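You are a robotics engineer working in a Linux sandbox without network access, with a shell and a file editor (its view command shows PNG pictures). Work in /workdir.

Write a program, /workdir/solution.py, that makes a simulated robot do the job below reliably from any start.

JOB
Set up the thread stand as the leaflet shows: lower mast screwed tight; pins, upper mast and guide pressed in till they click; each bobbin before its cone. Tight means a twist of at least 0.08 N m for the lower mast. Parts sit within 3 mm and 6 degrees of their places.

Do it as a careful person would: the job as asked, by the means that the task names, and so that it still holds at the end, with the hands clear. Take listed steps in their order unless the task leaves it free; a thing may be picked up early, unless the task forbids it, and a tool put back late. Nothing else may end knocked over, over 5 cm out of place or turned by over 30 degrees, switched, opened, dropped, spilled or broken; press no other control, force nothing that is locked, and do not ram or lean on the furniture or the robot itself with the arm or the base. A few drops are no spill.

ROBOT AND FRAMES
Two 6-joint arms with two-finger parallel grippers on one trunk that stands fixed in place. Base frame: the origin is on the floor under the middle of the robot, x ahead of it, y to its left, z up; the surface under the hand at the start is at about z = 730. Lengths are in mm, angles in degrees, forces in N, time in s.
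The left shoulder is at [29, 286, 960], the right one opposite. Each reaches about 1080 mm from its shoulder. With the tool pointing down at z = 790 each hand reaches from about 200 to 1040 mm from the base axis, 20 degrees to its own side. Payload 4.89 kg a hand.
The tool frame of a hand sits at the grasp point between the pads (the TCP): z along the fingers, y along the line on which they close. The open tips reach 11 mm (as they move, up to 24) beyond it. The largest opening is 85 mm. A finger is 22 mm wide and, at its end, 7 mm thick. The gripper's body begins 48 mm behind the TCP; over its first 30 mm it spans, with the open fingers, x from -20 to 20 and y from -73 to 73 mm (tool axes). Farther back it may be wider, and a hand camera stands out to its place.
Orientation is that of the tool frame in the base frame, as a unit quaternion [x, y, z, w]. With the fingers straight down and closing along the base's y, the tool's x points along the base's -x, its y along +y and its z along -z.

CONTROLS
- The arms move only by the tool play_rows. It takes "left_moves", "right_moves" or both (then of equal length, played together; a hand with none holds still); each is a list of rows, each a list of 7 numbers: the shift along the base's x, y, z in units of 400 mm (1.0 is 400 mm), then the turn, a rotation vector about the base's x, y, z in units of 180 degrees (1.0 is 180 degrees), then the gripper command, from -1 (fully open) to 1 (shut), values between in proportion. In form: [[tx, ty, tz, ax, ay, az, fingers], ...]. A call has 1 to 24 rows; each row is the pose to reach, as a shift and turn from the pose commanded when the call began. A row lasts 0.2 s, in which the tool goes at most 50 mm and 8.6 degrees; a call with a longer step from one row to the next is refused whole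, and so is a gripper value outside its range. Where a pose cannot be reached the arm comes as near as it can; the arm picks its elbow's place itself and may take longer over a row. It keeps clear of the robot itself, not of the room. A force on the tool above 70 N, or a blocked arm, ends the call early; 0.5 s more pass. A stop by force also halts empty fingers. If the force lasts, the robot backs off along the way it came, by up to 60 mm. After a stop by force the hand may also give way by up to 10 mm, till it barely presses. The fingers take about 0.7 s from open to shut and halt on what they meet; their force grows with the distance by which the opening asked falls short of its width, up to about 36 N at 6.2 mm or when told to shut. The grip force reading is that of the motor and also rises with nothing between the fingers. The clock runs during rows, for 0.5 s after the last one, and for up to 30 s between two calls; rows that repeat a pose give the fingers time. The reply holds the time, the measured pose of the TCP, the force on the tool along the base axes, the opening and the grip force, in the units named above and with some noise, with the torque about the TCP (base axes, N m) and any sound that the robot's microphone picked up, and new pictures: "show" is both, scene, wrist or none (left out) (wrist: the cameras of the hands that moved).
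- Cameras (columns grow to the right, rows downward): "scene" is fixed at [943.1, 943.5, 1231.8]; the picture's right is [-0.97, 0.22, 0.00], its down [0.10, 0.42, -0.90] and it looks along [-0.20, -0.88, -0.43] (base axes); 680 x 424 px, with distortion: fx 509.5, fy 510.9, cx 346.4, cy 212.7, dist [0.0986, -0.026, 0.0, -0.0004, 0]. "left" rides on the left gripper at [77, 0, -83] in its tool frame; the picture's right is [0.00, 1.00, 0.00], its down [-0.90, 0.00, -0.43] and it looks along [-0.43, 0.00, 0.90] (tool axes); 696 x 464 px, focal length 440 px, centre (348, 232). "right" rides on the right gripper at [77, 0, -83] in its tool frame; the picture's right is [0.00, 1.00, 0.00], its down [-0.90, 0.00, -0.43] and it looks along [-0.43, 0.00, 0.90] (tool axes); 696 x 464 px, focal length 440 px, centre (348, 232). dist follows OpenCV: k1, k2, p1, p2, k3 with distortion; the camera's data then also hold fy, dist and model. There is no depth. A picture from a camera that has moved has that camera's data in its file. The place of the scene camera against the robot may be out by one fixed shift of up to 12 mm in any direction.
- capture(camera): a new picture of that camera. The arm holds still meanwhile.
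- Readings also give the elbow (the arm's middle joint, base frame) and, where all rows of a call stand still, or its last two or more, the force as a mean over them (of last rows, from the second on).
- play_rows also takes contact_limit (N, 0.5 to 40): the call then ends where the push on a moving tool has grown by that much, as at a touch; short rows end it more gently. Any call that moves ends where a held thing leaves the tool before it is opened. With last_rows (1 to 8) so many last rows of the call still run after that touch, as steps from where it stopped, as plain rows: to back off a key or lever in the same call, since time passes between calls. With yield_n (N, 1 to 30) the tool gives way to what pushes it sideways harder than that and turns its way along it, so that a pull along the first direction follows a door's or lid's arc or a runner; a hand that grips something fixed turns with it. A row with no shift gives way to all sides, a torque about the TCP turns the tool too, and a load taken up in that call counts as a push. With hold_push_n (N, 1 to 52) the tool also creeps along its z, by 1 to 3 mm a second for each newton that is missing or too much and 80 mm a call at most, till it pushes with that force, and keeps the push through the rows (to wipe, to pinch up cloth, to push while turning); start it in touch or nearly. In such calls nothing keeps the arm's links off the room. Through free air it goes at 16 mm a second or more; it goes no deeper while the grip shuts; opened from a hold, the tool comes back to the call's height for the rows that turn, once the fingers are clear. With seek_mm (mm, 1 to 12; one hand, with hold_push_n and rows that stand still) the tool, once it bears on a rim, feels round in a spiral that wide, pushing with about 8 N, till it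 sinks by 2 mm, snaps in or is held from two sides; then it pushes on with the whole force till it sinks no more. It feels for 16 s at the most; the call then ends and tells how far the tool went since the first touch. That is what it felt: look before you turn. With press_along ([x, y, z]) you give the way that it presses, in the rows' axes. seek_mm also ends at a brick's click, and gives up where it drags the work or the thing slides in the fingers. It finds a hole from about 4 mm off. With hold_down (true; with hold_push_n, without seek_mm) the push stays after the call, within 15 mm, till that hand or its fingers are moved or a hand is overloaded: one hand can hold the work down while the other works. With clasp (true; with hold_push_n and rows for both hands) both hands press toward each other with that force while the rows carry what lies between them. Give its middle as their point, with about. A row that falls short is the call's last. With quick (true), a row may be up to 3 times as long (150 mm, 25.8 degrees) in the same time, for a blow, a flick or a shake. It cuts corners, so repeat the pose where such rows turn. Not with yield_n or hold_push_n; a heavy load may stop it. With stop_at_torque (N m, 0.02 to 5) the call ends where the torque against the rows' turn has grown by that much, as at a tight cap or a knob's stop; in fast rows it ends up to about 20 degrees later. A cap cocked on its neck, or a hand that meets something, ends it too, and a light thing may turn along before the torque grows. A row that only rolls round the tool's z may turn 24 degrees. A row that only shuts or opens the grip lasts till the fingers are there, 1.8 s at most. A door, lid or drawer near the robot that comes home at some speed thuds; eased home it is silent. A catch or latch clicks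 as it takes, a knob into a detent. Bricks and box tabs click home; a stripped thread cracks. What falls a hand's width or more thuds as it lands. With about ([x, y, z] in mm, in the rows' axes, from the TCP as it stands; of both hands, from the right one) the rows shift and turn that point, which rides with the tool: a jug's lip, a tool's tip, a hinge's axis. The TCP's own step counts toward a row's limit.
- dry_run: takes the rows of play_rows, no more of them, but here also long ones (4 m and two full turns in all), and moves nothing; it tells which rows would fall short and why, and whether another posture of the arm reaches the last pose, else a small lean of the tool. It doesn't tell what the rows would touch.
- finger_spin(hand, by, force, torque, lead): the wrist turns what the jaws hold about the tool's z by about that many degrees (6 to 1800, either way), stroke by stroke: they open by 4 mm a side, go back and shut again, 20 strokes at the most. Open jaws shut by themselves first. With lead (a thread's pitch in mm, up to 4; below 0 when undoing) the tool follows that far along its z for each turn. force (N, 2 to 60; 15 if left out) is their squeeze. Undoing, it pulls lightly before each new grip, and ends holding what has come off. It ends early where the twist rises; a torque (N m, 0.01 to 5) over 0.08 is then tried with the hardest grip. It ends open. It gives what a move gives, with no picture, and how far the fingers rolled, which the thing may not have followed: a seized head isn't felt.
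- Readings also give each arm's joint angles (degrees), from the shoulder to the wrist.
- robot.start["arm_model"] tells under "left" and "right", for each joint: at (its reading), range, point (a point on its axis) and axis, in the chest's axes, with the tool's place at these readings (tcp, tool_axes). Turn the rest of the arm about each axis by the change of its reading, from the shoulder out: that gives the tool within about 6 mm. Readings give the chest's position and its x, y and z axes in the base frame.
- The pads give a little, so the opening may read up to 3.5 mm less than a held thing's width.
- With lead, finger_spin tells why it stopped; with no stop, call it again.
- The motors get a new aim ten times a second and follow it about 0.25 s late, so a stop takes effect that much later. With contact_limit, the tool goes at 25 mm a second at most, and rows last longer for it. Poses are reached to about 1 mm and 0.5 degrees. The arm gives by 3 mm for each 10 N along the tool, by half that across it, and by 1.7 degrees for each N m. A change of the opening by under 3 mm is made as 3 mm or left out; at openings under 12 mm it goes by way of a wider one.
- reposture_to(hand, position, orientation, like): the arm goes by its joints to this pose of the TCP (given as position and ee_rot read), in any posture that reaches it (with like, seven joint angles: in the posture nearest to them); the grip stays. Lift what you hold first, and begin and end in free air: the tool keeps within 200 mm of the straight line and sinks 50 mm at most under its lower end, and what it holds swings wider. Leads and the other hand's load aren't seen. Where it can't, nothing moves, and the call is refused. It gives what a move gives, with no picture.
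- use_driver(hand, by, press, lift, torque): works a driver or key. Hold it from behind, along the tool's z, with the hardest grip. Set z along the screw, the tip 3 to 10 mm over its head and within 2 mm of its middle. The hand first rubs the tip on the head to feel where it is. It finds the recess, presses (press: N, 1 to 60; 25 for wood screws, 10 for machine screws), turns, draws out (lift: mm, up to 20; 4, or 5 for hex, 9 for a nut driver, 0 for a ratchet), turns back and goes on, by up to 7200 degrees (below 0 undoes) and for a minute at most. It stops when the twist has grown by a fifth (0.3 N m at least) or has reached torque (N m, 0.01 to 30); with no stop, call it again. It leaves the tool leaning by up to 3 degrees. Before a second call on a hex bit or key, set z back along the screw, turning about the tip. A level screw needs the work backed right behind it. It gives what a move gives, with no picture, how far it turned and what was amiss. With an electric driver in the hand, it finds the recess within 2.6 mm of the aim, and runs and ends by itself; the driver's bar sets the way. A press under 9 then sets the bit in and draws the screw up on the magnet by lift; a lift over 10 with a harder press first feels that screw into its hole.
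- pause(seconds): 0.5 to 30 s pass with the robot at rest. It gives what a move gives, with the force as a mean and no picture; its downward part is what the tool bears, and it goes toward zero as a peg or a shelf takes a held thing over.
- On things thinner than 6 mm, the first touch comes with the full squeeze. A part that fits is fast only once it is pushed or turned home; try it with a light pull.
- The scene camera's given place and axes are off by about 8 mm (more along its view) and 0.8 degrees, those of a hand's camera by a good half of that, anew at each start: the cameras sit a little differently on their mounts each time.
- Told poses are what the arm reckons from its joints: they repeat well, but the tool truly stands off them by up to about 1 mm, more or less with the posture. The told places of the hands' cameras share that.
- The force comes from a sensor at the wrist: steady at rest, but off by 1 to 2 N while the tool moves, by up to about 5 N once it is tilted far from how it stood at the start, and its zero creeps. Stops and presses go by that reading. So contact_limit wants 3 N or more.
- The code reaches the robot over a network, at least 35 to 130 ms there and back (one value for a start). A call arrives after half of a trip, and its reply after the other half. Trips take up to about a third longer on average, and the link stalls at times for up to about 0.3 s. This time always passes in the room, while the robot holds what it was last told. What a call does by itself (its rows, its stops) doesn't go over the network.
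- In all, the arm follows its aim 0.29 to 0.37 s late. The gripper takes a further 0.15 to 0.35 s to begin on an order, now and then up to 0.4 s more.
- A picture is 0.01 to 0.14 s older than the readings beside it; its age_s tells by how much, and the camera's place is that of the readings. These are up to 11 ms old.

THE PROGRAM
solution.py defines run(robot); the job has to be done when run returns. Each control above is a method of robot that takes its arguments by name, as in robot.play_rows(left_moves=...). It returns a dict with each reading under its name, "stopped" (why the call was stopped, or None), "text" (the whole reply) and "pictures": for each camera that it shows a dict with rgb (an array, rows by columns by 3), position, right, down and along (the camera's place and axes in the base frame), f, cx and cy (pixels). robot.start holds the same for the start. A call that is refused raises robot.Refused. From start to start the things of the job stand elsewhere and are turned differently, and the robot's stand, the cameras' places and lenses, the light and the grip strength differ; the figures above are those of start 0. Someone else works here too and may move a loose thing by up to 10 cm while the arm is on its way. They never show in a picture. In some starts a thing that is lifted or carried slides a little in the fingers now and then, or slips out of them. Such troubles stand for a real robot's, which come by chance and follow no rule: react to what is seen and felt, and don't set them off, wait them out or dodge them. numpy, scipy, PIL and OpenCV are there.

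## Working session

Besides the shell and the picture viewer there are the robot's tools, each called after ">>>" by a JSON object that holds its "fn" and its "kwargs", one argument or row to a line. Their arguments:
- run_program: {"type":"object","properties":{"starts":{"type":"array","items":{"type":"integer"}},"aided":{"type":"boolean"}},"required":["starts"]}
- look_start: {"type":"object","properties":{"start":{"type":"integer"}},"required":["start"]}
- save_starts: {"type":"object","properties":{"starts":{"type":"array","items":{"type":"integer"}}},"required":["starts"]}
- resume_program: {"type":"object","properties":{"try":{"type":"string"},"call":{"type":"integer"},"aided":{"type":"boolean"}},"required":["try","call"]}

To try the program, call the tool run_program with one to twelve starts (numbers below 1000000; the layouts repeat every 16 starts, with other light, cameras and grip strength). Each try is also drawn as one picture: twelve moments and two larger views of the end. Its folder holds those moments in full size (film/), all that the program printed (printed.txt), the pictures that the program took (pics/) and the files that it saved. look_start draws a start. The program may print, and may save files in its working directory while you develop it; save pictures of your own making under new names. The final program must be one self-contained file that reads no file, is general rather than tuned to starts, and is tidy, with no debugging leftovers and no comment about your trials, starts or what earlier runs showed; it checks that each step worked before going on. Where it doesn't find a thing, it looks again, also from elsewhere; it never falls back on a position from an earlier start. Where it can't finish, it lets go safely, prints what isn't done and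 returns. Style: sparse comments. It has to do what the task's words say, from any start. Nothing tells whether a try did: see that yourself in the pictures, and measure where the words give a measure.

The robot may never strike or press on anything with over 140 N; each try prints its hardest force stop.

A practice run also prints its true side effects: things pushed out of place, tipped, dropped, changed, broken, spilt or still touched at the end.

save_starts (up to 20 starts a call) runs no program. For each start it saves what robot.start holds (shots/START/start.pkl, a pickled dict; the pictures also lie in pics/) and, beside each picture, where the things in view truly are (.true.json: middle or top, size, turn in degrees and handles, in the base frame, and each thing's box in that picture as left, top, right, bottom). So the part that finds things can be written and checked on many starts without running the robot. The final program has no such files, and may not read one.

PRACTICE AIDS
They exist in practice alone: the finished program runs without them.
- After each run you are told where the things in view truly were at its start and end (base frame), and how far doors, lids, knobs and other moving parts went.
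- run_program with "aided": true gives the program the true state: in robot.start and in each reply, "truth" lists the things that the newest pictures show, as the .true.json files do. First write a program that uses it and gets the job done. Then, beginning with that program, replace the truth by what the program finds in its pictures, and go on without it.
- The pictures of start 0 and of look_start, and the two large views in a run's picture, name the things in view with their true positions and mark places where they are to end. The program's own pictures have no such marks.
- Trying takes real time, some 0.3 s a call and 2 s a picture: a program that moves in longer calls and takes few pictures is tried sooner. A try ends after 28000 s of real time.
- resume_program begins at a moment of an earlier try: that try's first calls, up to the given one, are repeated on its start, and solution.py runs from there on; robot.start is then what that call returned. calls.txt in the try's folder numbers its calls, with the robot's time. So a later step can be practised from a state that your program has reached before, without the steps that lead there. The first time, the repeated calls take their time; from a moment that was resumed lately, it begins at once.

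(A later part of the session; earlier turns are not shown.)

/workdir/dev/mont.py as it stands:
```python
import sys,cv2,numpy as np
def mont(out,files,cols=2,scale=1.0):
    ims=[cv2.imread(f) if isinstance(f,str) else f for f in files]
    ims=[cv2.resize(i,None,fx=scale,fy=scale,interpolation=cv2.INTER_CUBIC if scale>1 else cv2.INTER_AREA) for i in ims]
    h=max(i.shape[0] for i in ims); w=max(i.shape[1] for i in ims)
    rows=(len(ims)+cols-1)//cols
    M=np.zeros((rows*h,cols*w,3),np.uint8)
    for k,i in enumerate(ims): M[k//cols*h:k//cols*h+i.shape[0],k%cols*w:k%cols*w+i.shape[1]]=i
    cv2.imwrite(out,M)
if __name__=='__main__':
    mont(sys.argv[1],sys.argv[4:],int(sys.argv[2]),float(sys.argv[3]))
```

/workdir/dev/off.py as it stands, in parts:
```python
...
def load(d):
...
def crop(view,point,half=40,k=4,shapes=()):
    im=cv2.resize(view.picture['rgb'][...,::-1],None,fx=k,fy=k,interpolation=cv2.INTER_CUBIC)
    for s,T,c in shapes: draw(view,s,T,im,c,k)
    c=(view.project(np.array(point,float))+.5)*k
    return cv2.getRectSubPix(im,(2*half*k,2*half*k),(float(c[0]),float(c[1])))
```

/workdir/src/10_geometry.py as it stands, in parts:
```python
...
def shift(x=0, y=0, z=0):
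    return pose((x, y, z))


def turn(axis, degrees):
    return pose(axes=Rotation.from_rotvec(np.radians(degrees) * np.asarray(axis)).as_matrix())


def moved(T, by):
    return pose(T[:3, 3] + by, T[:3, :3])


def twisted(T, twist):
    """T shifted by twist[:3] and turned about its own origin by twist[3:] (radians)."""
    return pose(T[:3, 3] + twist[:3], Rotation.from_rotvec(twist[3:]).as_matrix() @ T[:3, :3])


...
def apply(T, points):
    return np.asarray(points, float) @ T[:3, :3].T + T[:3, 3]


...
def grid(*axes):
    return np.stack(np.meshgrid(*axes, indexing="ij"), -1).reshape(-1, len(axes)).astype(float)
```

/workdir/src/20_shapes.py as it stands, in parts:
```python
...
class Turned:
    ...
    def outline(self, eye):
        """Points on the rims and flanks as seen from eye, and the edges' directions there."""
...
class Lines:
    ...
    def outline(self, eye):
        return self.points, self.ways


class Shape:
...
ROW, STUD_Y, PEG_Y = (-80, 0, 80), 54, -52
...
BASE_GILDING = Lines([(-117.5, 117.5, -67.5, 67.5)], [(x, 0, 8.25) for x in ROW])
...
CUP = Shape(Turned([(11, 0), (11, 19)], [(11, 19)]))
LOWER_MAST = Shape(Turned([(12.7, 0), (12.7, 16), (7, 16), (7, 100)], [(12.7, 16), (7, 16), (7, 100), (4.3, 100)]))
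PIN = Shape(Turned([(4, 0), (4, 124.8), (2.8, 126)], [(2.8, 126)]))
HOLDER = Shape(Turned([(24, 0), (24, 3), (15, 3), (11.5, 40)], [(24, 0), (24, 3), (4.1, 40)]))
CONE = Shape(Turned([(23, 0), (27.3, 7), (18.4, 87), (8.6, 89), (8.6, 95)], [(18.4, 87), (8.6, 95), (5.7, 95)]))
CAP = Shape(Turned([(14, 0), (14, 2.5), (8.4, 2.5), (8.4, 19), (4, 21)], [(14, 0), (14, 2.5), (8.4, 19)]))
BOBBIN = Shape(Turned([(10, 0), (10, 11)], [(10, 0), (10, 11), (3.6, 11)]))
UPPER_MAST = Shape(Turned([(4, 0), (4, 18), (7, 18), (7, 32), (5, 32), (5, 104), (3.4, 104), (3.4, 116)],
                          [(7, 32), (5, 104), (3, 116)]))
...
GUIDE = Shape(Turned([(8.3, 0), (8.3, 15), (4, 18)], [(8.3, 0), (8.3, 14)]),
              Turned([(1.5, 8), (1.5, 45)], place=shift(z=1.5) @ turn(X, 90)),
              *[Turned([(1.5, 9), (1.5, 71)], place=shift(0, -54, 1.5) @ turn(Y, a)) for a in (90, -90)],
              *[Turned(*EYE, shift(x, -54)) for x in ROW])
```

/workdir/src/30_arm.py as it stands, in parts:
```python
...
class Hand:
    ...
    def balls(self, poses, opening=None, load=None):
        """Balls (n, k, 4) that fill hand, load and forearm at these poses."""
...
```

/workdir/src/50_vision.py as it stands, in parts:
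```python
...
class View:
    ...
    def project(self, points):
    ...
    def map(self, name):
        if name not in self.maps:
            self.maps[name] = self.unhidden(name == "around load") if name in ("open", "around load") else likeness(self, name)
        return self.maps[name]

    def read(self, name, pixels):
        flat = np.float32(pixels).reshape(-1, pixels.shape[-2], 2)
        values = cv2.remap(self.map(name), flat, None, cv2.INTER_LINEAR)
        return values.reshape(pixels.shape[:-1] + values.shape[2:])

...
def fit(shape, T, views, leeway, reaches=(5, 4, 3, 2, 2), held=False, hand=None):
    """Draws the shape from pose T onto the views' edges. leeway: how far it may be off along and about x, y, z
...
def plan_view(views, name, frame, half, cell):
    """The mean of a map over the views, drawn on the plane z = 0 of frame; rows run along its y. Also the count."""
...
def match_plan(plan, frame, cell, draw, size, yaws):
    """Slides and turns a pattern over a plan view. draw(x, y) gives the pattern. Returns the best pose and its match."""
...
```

View /tmp/m.png

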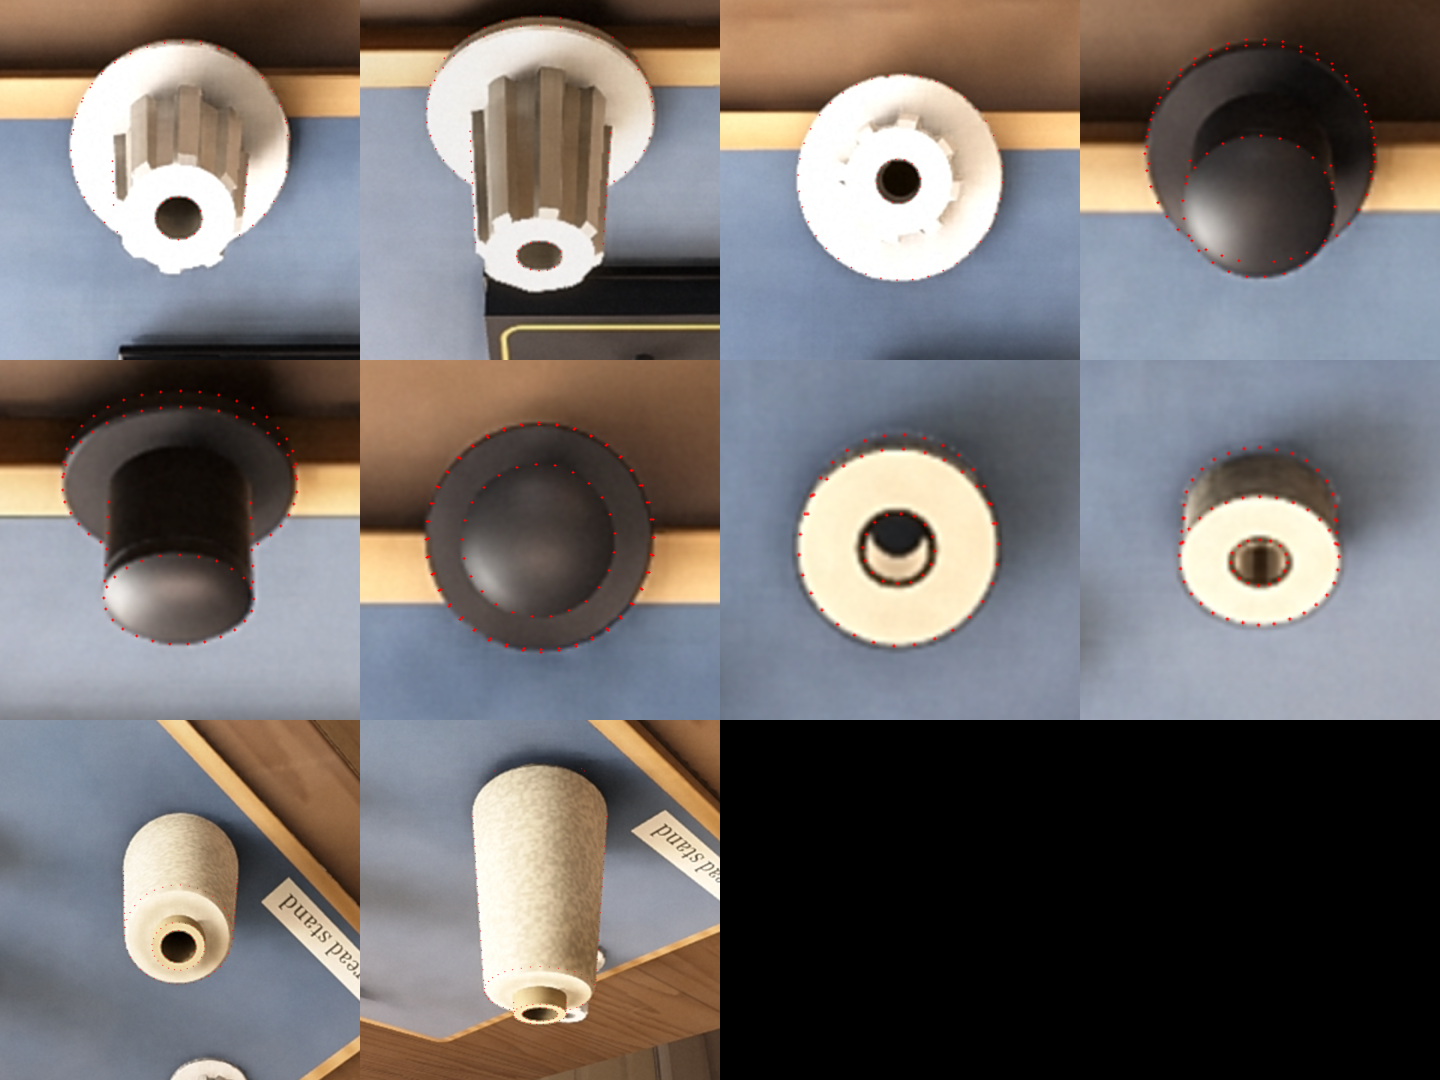

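```bash
cd /workdir && cat > /tmp/a.py <<'E'
exec(open('/workdir/dev/off.py').read())
x0=np.load('/tmp/x0.npy')
class H: side='left'; mount=twisted(np.eye(4),np.r_[x0[3:6],x0[:3]/100]); opening=85
def V(n): return View(pickle.load(open('runs/005_start0/'+n+'.pkl','rb'))['pictures']['left'],H)
S=shift(x0[6],x0[7],738.4)@turn(Z,x0[9])
ims=[]
def dots(v,sh,T,P,half,k):
    return crop(v,P,half,k,[(sh,T,(0,0,255))])
for sh,uv,names,h,half in ((LOWER_MAST,(275,135),['mastA','mastB'],60,120),(UPPER_MAST,(330,125),['umastA','umastB'],70,120),(PIN,(-195,140),['pinA','pinB'],70,120)):
    vs=[V(n) for n in names]
    T=S@shift(*uv)
    T,s=fit(sh,T,vs,(5,5,2,2,2,.1),(10,7,5,3,2,2)); print(names,s,apply(inv(S),T[:3,3]),T[:3,2])
    for v in vs: ims.append(dots(v,sh,T,apply(T,[0,0,h]),half,2))
vs=[V('guide'+n) for n in 'ABCD']
def drawg(x,y):
    off=np.min([abs(np.hypot(x-u,y+54)-6.5) for u in ROW]+[np.hypot(np.maximum(abs(abs(x)-40)-32,0),y+54),np.hypot(x,np.maximum(abs(y+25)-22,0))],0)
    line,halo=np.exp(-(off/2.5)**2),np.exp(-(off/9)**2)
    return line/line.sum()-halo/halo.sum()
for v in vs: v.maps['L']=v.map('tone').mean(2)
fr=S@shift(300,0,3)
T,q=match_plan(plan_view(vs,'L',fr,(200,200),2)[0],fr,2,drawg,100,range(0,360,3)); T=moved(T,-3*Z)
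T,s=fit(GUIDE,T,vs,(5,5,2,3,3,3),(10,7,5,3,2,2)); print(q,s,apply(inv(S),T[:3,3]),T[:3,2])
for v in vs[:3]: ims.append(dots(v,GUIDE,T,apply(T,[0,-30,5]),120,2))
mont('/tmp/m.png',ims,3,1)
E
python3 /tmp/a.py
```

```text
['mastA', 'mastB'] 0.8671215832442692 [274.94 135.24  -0.14] [0. 0. 1.]
['umastA', 'umastB'] 0.8472474695887033 [330.04 125.37  -0.07] [-0.  0.  1.]Traceback (most recent call last):
  File "/tmp/a.py", line 10, in <module>
    vs=[V(n) for n in names]
        ~^^^
  File "/tmp/a.py", line 4, in V
    def V(n): return View(pickle.load(open('runs/005_start0/'+n+'.pkl','rb'))['pictures']['left'],H)
                                      ~~~~^^^^^^^^^^^^^^^^^^^^^^^^^^^^^^^^^^
FileNotFoundError: [Errno 2] No such file or directory: 'runs/005_start0/pinB.pkl'
```

View /tmp/m.png

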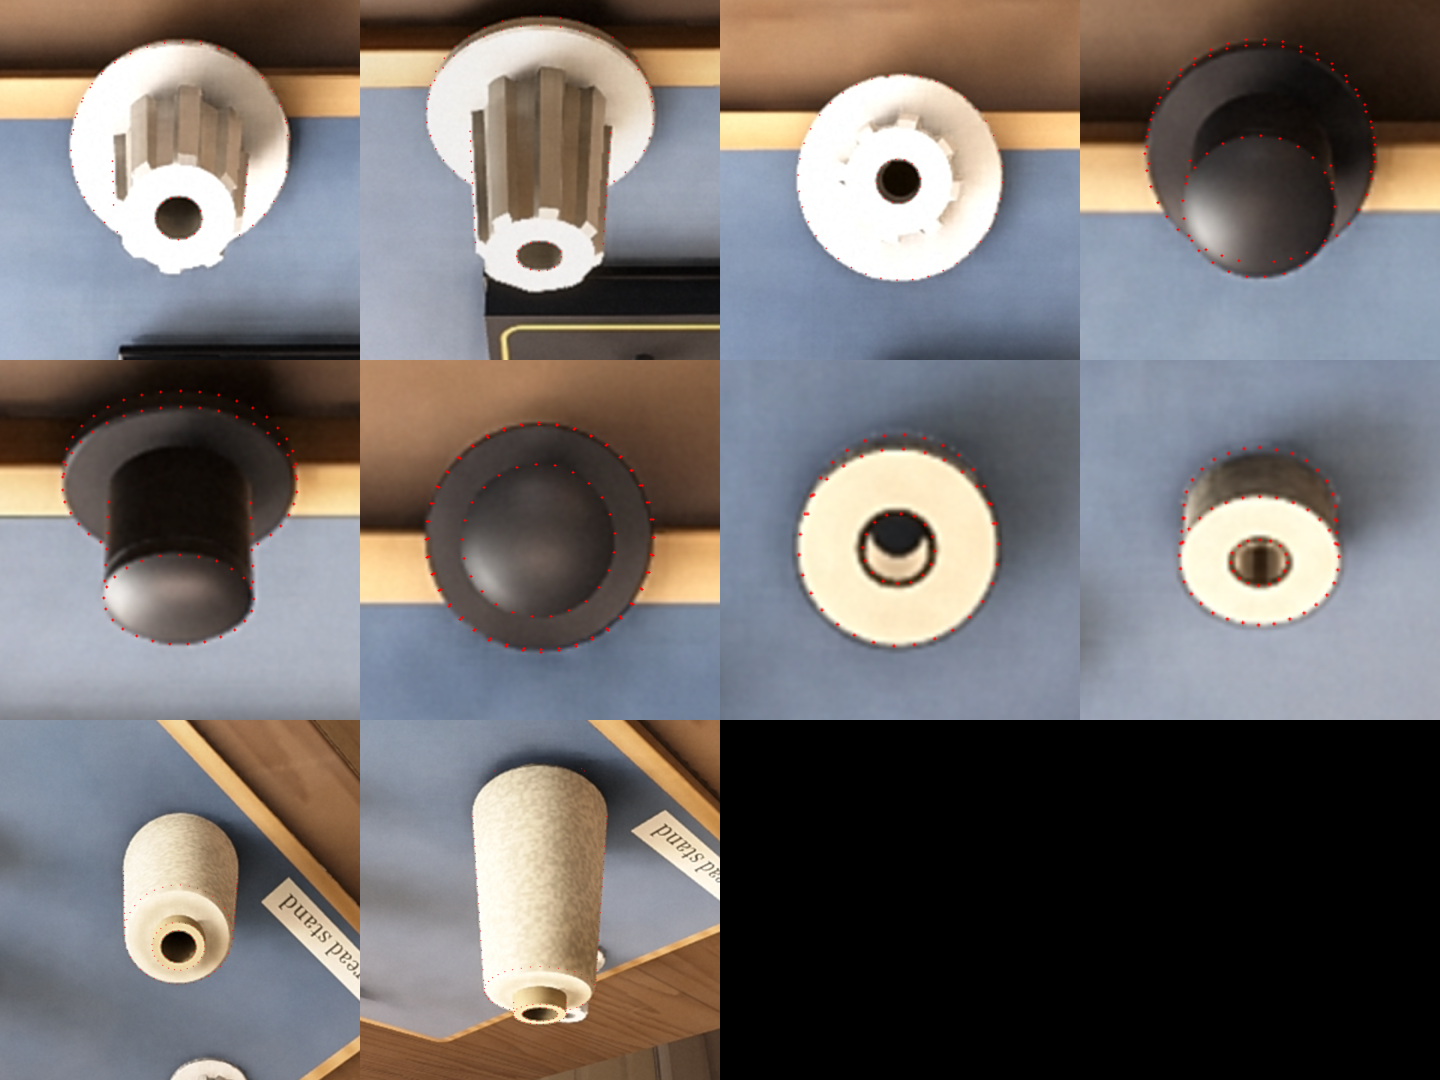

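```bash
cd /workdir && sed -i "s/\['pinA','pinB'\]/['pinA']/" /tmp/a.py && python3 /tmp/a.py
```

```text
['mastA', 'mastB'] 0.8671215832442692 [274.94 135.24  -0.14] [0. 0. 1.]
['umastA', 'umastB'] 0.8472474695887033 [330.04 125.37  -0.07] [-0.  0.  1.]
['pinA'] 0.8533057374533427 [-195.45  140.29   -0.5 ] [-0. -0.  1.]
2.195641040802002 0.19765224050188643 [449.25 116.9   -1.2 ] [-0.06 -0.04  1.  ]
```

View /tmp/m.png

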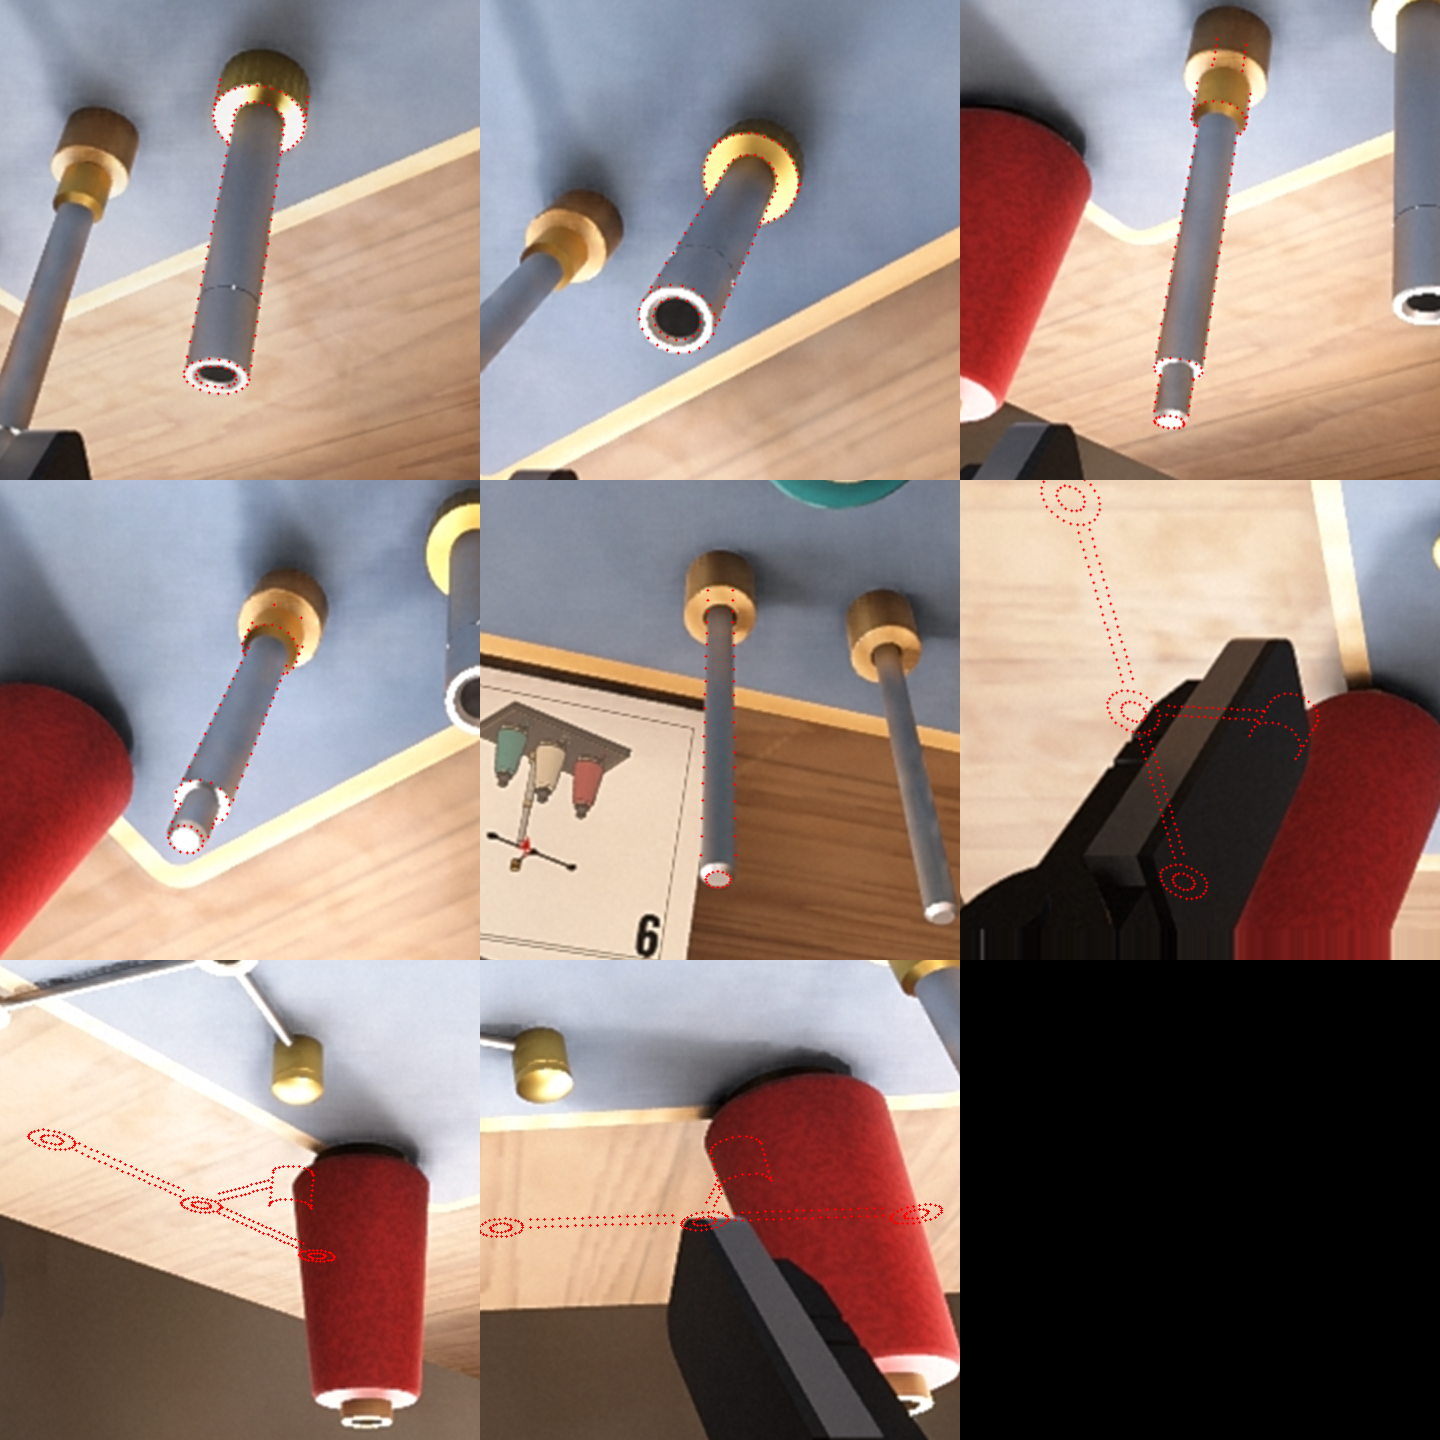

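```bash
cd /workdir && cat >> dev/off.py <<'E'
def recal(j,V):
    h=V[0].hand
    j.stand,_=fit(BASE_GILDING,j.stand,V,(10,10,5,.05,.05,2),(4,3,2,2),hand=h)
    j.mat=j.stand@shift(0,25,-16)
def truth(start):
    d='/workdir/shots/%d/pics/'%(start%16); seen={}
    for c in ('scene','left','right'):
        for t in json.load(open(d+'000_%s.true.json'%c))['things']: seen[(t['name'],*t['centre'])]=t
    return list(seen.values())
RECS=[d for d in sorted(glob.glob('/workdir/runs/010*'))+sorted(glob.glob('/workdir/runs/008*')) if '47' not in d]
def num(d): return int(d.split('start')[-1])
E
cat > dev/det1.py <<'E'
exec(open('/workdir/dev/off.py').read())
class Sweep:
    CELL,SLICE=1.5,3
    def __init__(s,views,frame,half):
        s.views,s.frame,s.slices=views,frame,{}
        s.xs,s.ys=(np.arange(-h,h+1,s.CELL) for h in half)
    def edges(s,level):
        if level not in s.slices:
            pts=apply(s.frame,grid(s.ys,s.xs,[level*s.SLICE])[:,[1,0,2]].reshape(len(s.ys),len(s.xs),3)).astype(np.float32)
            total=count=0
            for v in s.views:
                px=v.project(pts)
                seen=cv2.erode(v.read('open',px),np.ones((3,3)))
                tone=v.read('tone',px)
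                gx,gy=(cv2.Sobel(tone,-1,*d,scale=1/8) for d in ((1,0),(0,1)))
                e=np.sum((gx+1j*gy)**2,2)
                total=total+seen*e/(abs(e)+0.15); count=count+seen
            s.slices[level]=np.pad(np.complex64(total/(count+0.5)),100)
        return s.slices[level]
    def score(s,shape,T):
        p,w=shape.outline(apply(inv(T),[0,0,3000.])); p,w=apply(T,p),w@T[:3,:3].T
        k=abs(w[:,2])<.75
        tot=0
        for (x,y,z),way in zip(p[k],w[k]):
            i,j=100+round(y/s.CELL),100+round(x/s.CELL)
            n=-complex(way[0],way[1])**2; n/=abs(n)
            tot=tot+(s.edges(round(z/s.SLICE))[i:i+len(s.ys),j:j+len(s.xs)]*np.complex64(n.conjugate())).real
        return tot/k.sum()
if __name__=='__main__':
  for d in RECS[:int(sys.argv[1])]:
    j,V,r=load(d); recal(j,V); t0=time.time()
    print(d[-8:],any('dist' in v.picture for v in V))
    fr=j.mat@shift(0,45,0); sw=Sweep(V,fr,(470,250))
    tr=truth(num(d))
    for name,sh in (('holder',HOLDER),('thread cone',CONE),('cap',CAP),('bobbin',BOBBIN),('pin',Shape(*PIN.pieces,*CUP.pieces)),('lower',LOWER_MAST),('upper',Shape(*UPPER_MAST.pieces,*CUP.pieces))):
        sc=np.maximum(sw.score(sh,np.eye(4)),sw.score(sh,shift(z=-9)))
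        pk=np.argwhere((sc==cv2.dilate(sc,np.ones((13,13))))&(sc>.05)); pk=pk[np.argsort(-sc[pk[:,0],pk[:,1]])][:7]
        P=[apply(inv(fr),t['centre'])[:2] for t in tr if name in t['name']] or [{'lower':(275,65),'upper':(330,55)}[name]]
        print('  ',name.ljust(12),' '.join('%.2f%s'%(sc[i,k],'*' if min(np.hypot(sw.xs[k]-p[0],sw.ys[i]-p[1]) for p in P)<8 else ' ') for i,k in pk))
    print(time.time()-t0,len(sw.slices))
E
python3 dev/det1.py 4
```

```text
_start32 False
   holder       0.78* 0.74* 0.64* 0.33  0.32  0.31  0.27 
   thread cone  0.67* 0.51* 0.49* 0.27  0.24  0.22  0.19 
   cap          0.69* 0.59* 0.59* 0.52  0.41  0.40  0.35 
   bobbin       0.74* 0.63* 0.62* 0.52  0.52  0.48  0.45 
   pin          0.52* 0.51  0.51  0.50  0.49* 0.47  0.44 
   lower        0.50* 0.37  0.33  0.31  0.31  0.30  0.29 
   upper        0.36  0.33  0.33  0.33* 0.33  0.31  0.30 
16.8912832736969 22
_start34 False
   holder       0.75* 0.69* 0.59* 0.37  0.33  0.32  0.25 
   thread cone  0.70* 0.69* 0.55* 0.28  0.22  0.21  0.19 
   cap          0.67* 0.60* 0.54  0.52  0.47  0.47  0.42 
   bobbin       0.76* 0.74* 0.64* 0.59  0.51  0.50  0.49 
   pin          0.59* 0.58  0.53  0.52* 0.51* 0.50  0.49 
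   lower        0.62* 0.47  0.37  0.35  0.35  0.34  0.33 
   upper        0.50* 0.40  0.37  0.36  0.34  0.34  0.31 
15.988765716552734 22
_start35 False
   holder       0.80* 0.79* 0.45* 0.38  0.35  0.30  0.29 
   thread cone  0.73* 0.60* 0.54* 0.25  0.19  0.19  0.18 
   cap          0.66* 0.57* 0.49* 0.46  0.44  0.44  0.43 
   bobbin       0.71* 0.67* 0.67* 0.46  0.45  0.43  0.42 
   pin          0.50* 0.49* 0.48  0.46  0.45  0.44  0.42*
   lower        0.57* 0.38  0.35  0.30  0.30  0.30  0.29 
   upper        0.44* 0.34  0.33  0.31  0.30  0.29  0.27 
16.31116223335266 22
_start37 False
   holder       0.79* 0.66* 0.47* 0.31  0.30  0.29  0.25 
   thread cone  0.64* 0.64* 0.54* 0.23  0.19  0.19  0.19 
   cap          0.59* 0.55  0.52* 0.50  0.48  0.41* 0.36 
   bobbin       0.77* 0.70* 0.70* 0.50  0.49  0.47  0.43 
   pin          0.51  0.47  0.46  0.46  0.43  0.41  0.40*
   lower        0.44* 0.41  0.35  0.34  0.32  0.31  0.30 
   upper        0.33  0.31  0.31* 0.30  0.30  0.29  0.28 
15.44869589805603 22sol:97: RuntimeWarning: divide by zero encountered in scalar divide
```

```bash
cd /workdir && cat > /tmp/a.py <<'E'
exec(open('/workdir/dev/off.py').read())
S=set()
for d in glob.glob('shots/*'):
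    st=pickle.load(open(d+'/start.pkl','rb'))
    for c in ('left','right'): p=st['pictures'][c]; S.add((p['rgb'].shape,round(p['f']),p['cx'],p['cy'],'dist' in p))
print(S)
import collections
out=collections.defaultdict(list)
for d in RECS:
    j,V,r=load(d); recal(j,V)
    for v in V: v.maps['log']=np.log(cv2.GaussianBlur(np.float32(v.picture['rgb']),(0,0),.8)+6)
    G=grid(np.arange(-410,411,10),np.arange(-145,146,10),[0]); G=G[(abs(G[:,0])>135)|(abs(G[:,1]+25)>85)]; G=apply(j.mat,G)
    for t in truth(num(d)):
        n=t['name']
        sh={'cone holder':HOLDER,'spool cap':CAP,'spool pin':PIN}.get(n) or (CONE if 'cone' in n else BOBBIN if 'bobbin' in n else None)
        if not sh or t['tilt']>5: continue
        T=shift(*t['centre'][:2],t['foot_top_z'][0]-.5); o=[]; ab=[]
        for v in V:
            px=v.project(apply(T,sh.balls[:,:3])); ok=v.read('open',px)>.9
            if ok.mean()<.7: continue
            c=np.median(v.read('log',px)[ok],0)
            g=v.project(G); k=v.read('open',g)>.9
            if k.sum()<50: continue
            near=np.argsort(norm(G[k]-T[:3,3],axis=1))[:120]
            m=np.median(v.read('log',g)[k][near],0); o.append(c-m); ab.append(c)
        if o:
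            o=np.median(o,0); ab=np.median(ab,0); out[n].append([o[1],o[0]-o[1],o[2]-o[1],ab[0]-ab[1],ab[2]-ab[1]])
for n,o in out.items(): o=np.array(o); print(n.ljust(20),len(o),o.min(0),np.median(o,0),o.max(0))
E
python3 /tmp/a.py
```

```text
{((464, 696, 3), 440, 348.0, 232.0, False)}
cone holder          29 [ 0.08 -0.01 -0.23 -0.03 -0.16] [ 0.54  0.12 -0.15  0.05 -0.05] [ 0.74  0.2  -0.04  0.15 -0.  ]
red thread cone      10 [-1.02  0.59 -0.34  0.47 -0.23] [-0.51  0.86 -0.18  0.84 -0.07] [-0.3   0.99 -0.15  0.91 -0.01]
spool cap            26 [-0.92  0.11 -0.19 -0.03 -0.12] [-0.77  0.18 -0.15  0.09 -0.02] [-0.4   0.23 -0.05  0.18  0.04]
red wound bobbin     11 [-0.75  0.71 -0.24  0.69 -0.14] [-0.57  0.98 -0.18  0.89 -0.11] [-0.35  1.1  -0.09  0.99 -0.04]
cream thread cone    11 [ 0.35  0.09 -0.35  0.   -0.28] [ 0.57  0.18 -0.3   0.09 -0.21] [ 0.74  0.2  -0.17  0.18 -0.05]
cream wound bobbin   11 [ 0.28  0.07 -0.28 -0.01 -0.22] [ 0.36  0.13 -0.21  0.04 -0.1 ] [ 0.65  0.16 -0.1   0.13 -0.03]
teal thread cone     11 [ 0.03 -0.54 -0.21 -0.72 -0.12] [ 0.15 -0.41 -0.16 -0.6  -0.06] [ 0.38 -0.36 -0.12 -0.46 -0.03]
teal wound bobbin    11 [-0.07 -0.51 -0.16 -0.64 -0.09] [ 0.06 -0.45 -0.14 -0.55 -0.03] [ 0.1  -0.4  -0.11 -0.43  0.01]
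spool pin            33 [-0.25  0.07 -0.23 -0.05 -0.16] [-0.14  0.16 -0.08  0.12 -0.06] [0.1  0.32 0.09 0.27 0.06]
```

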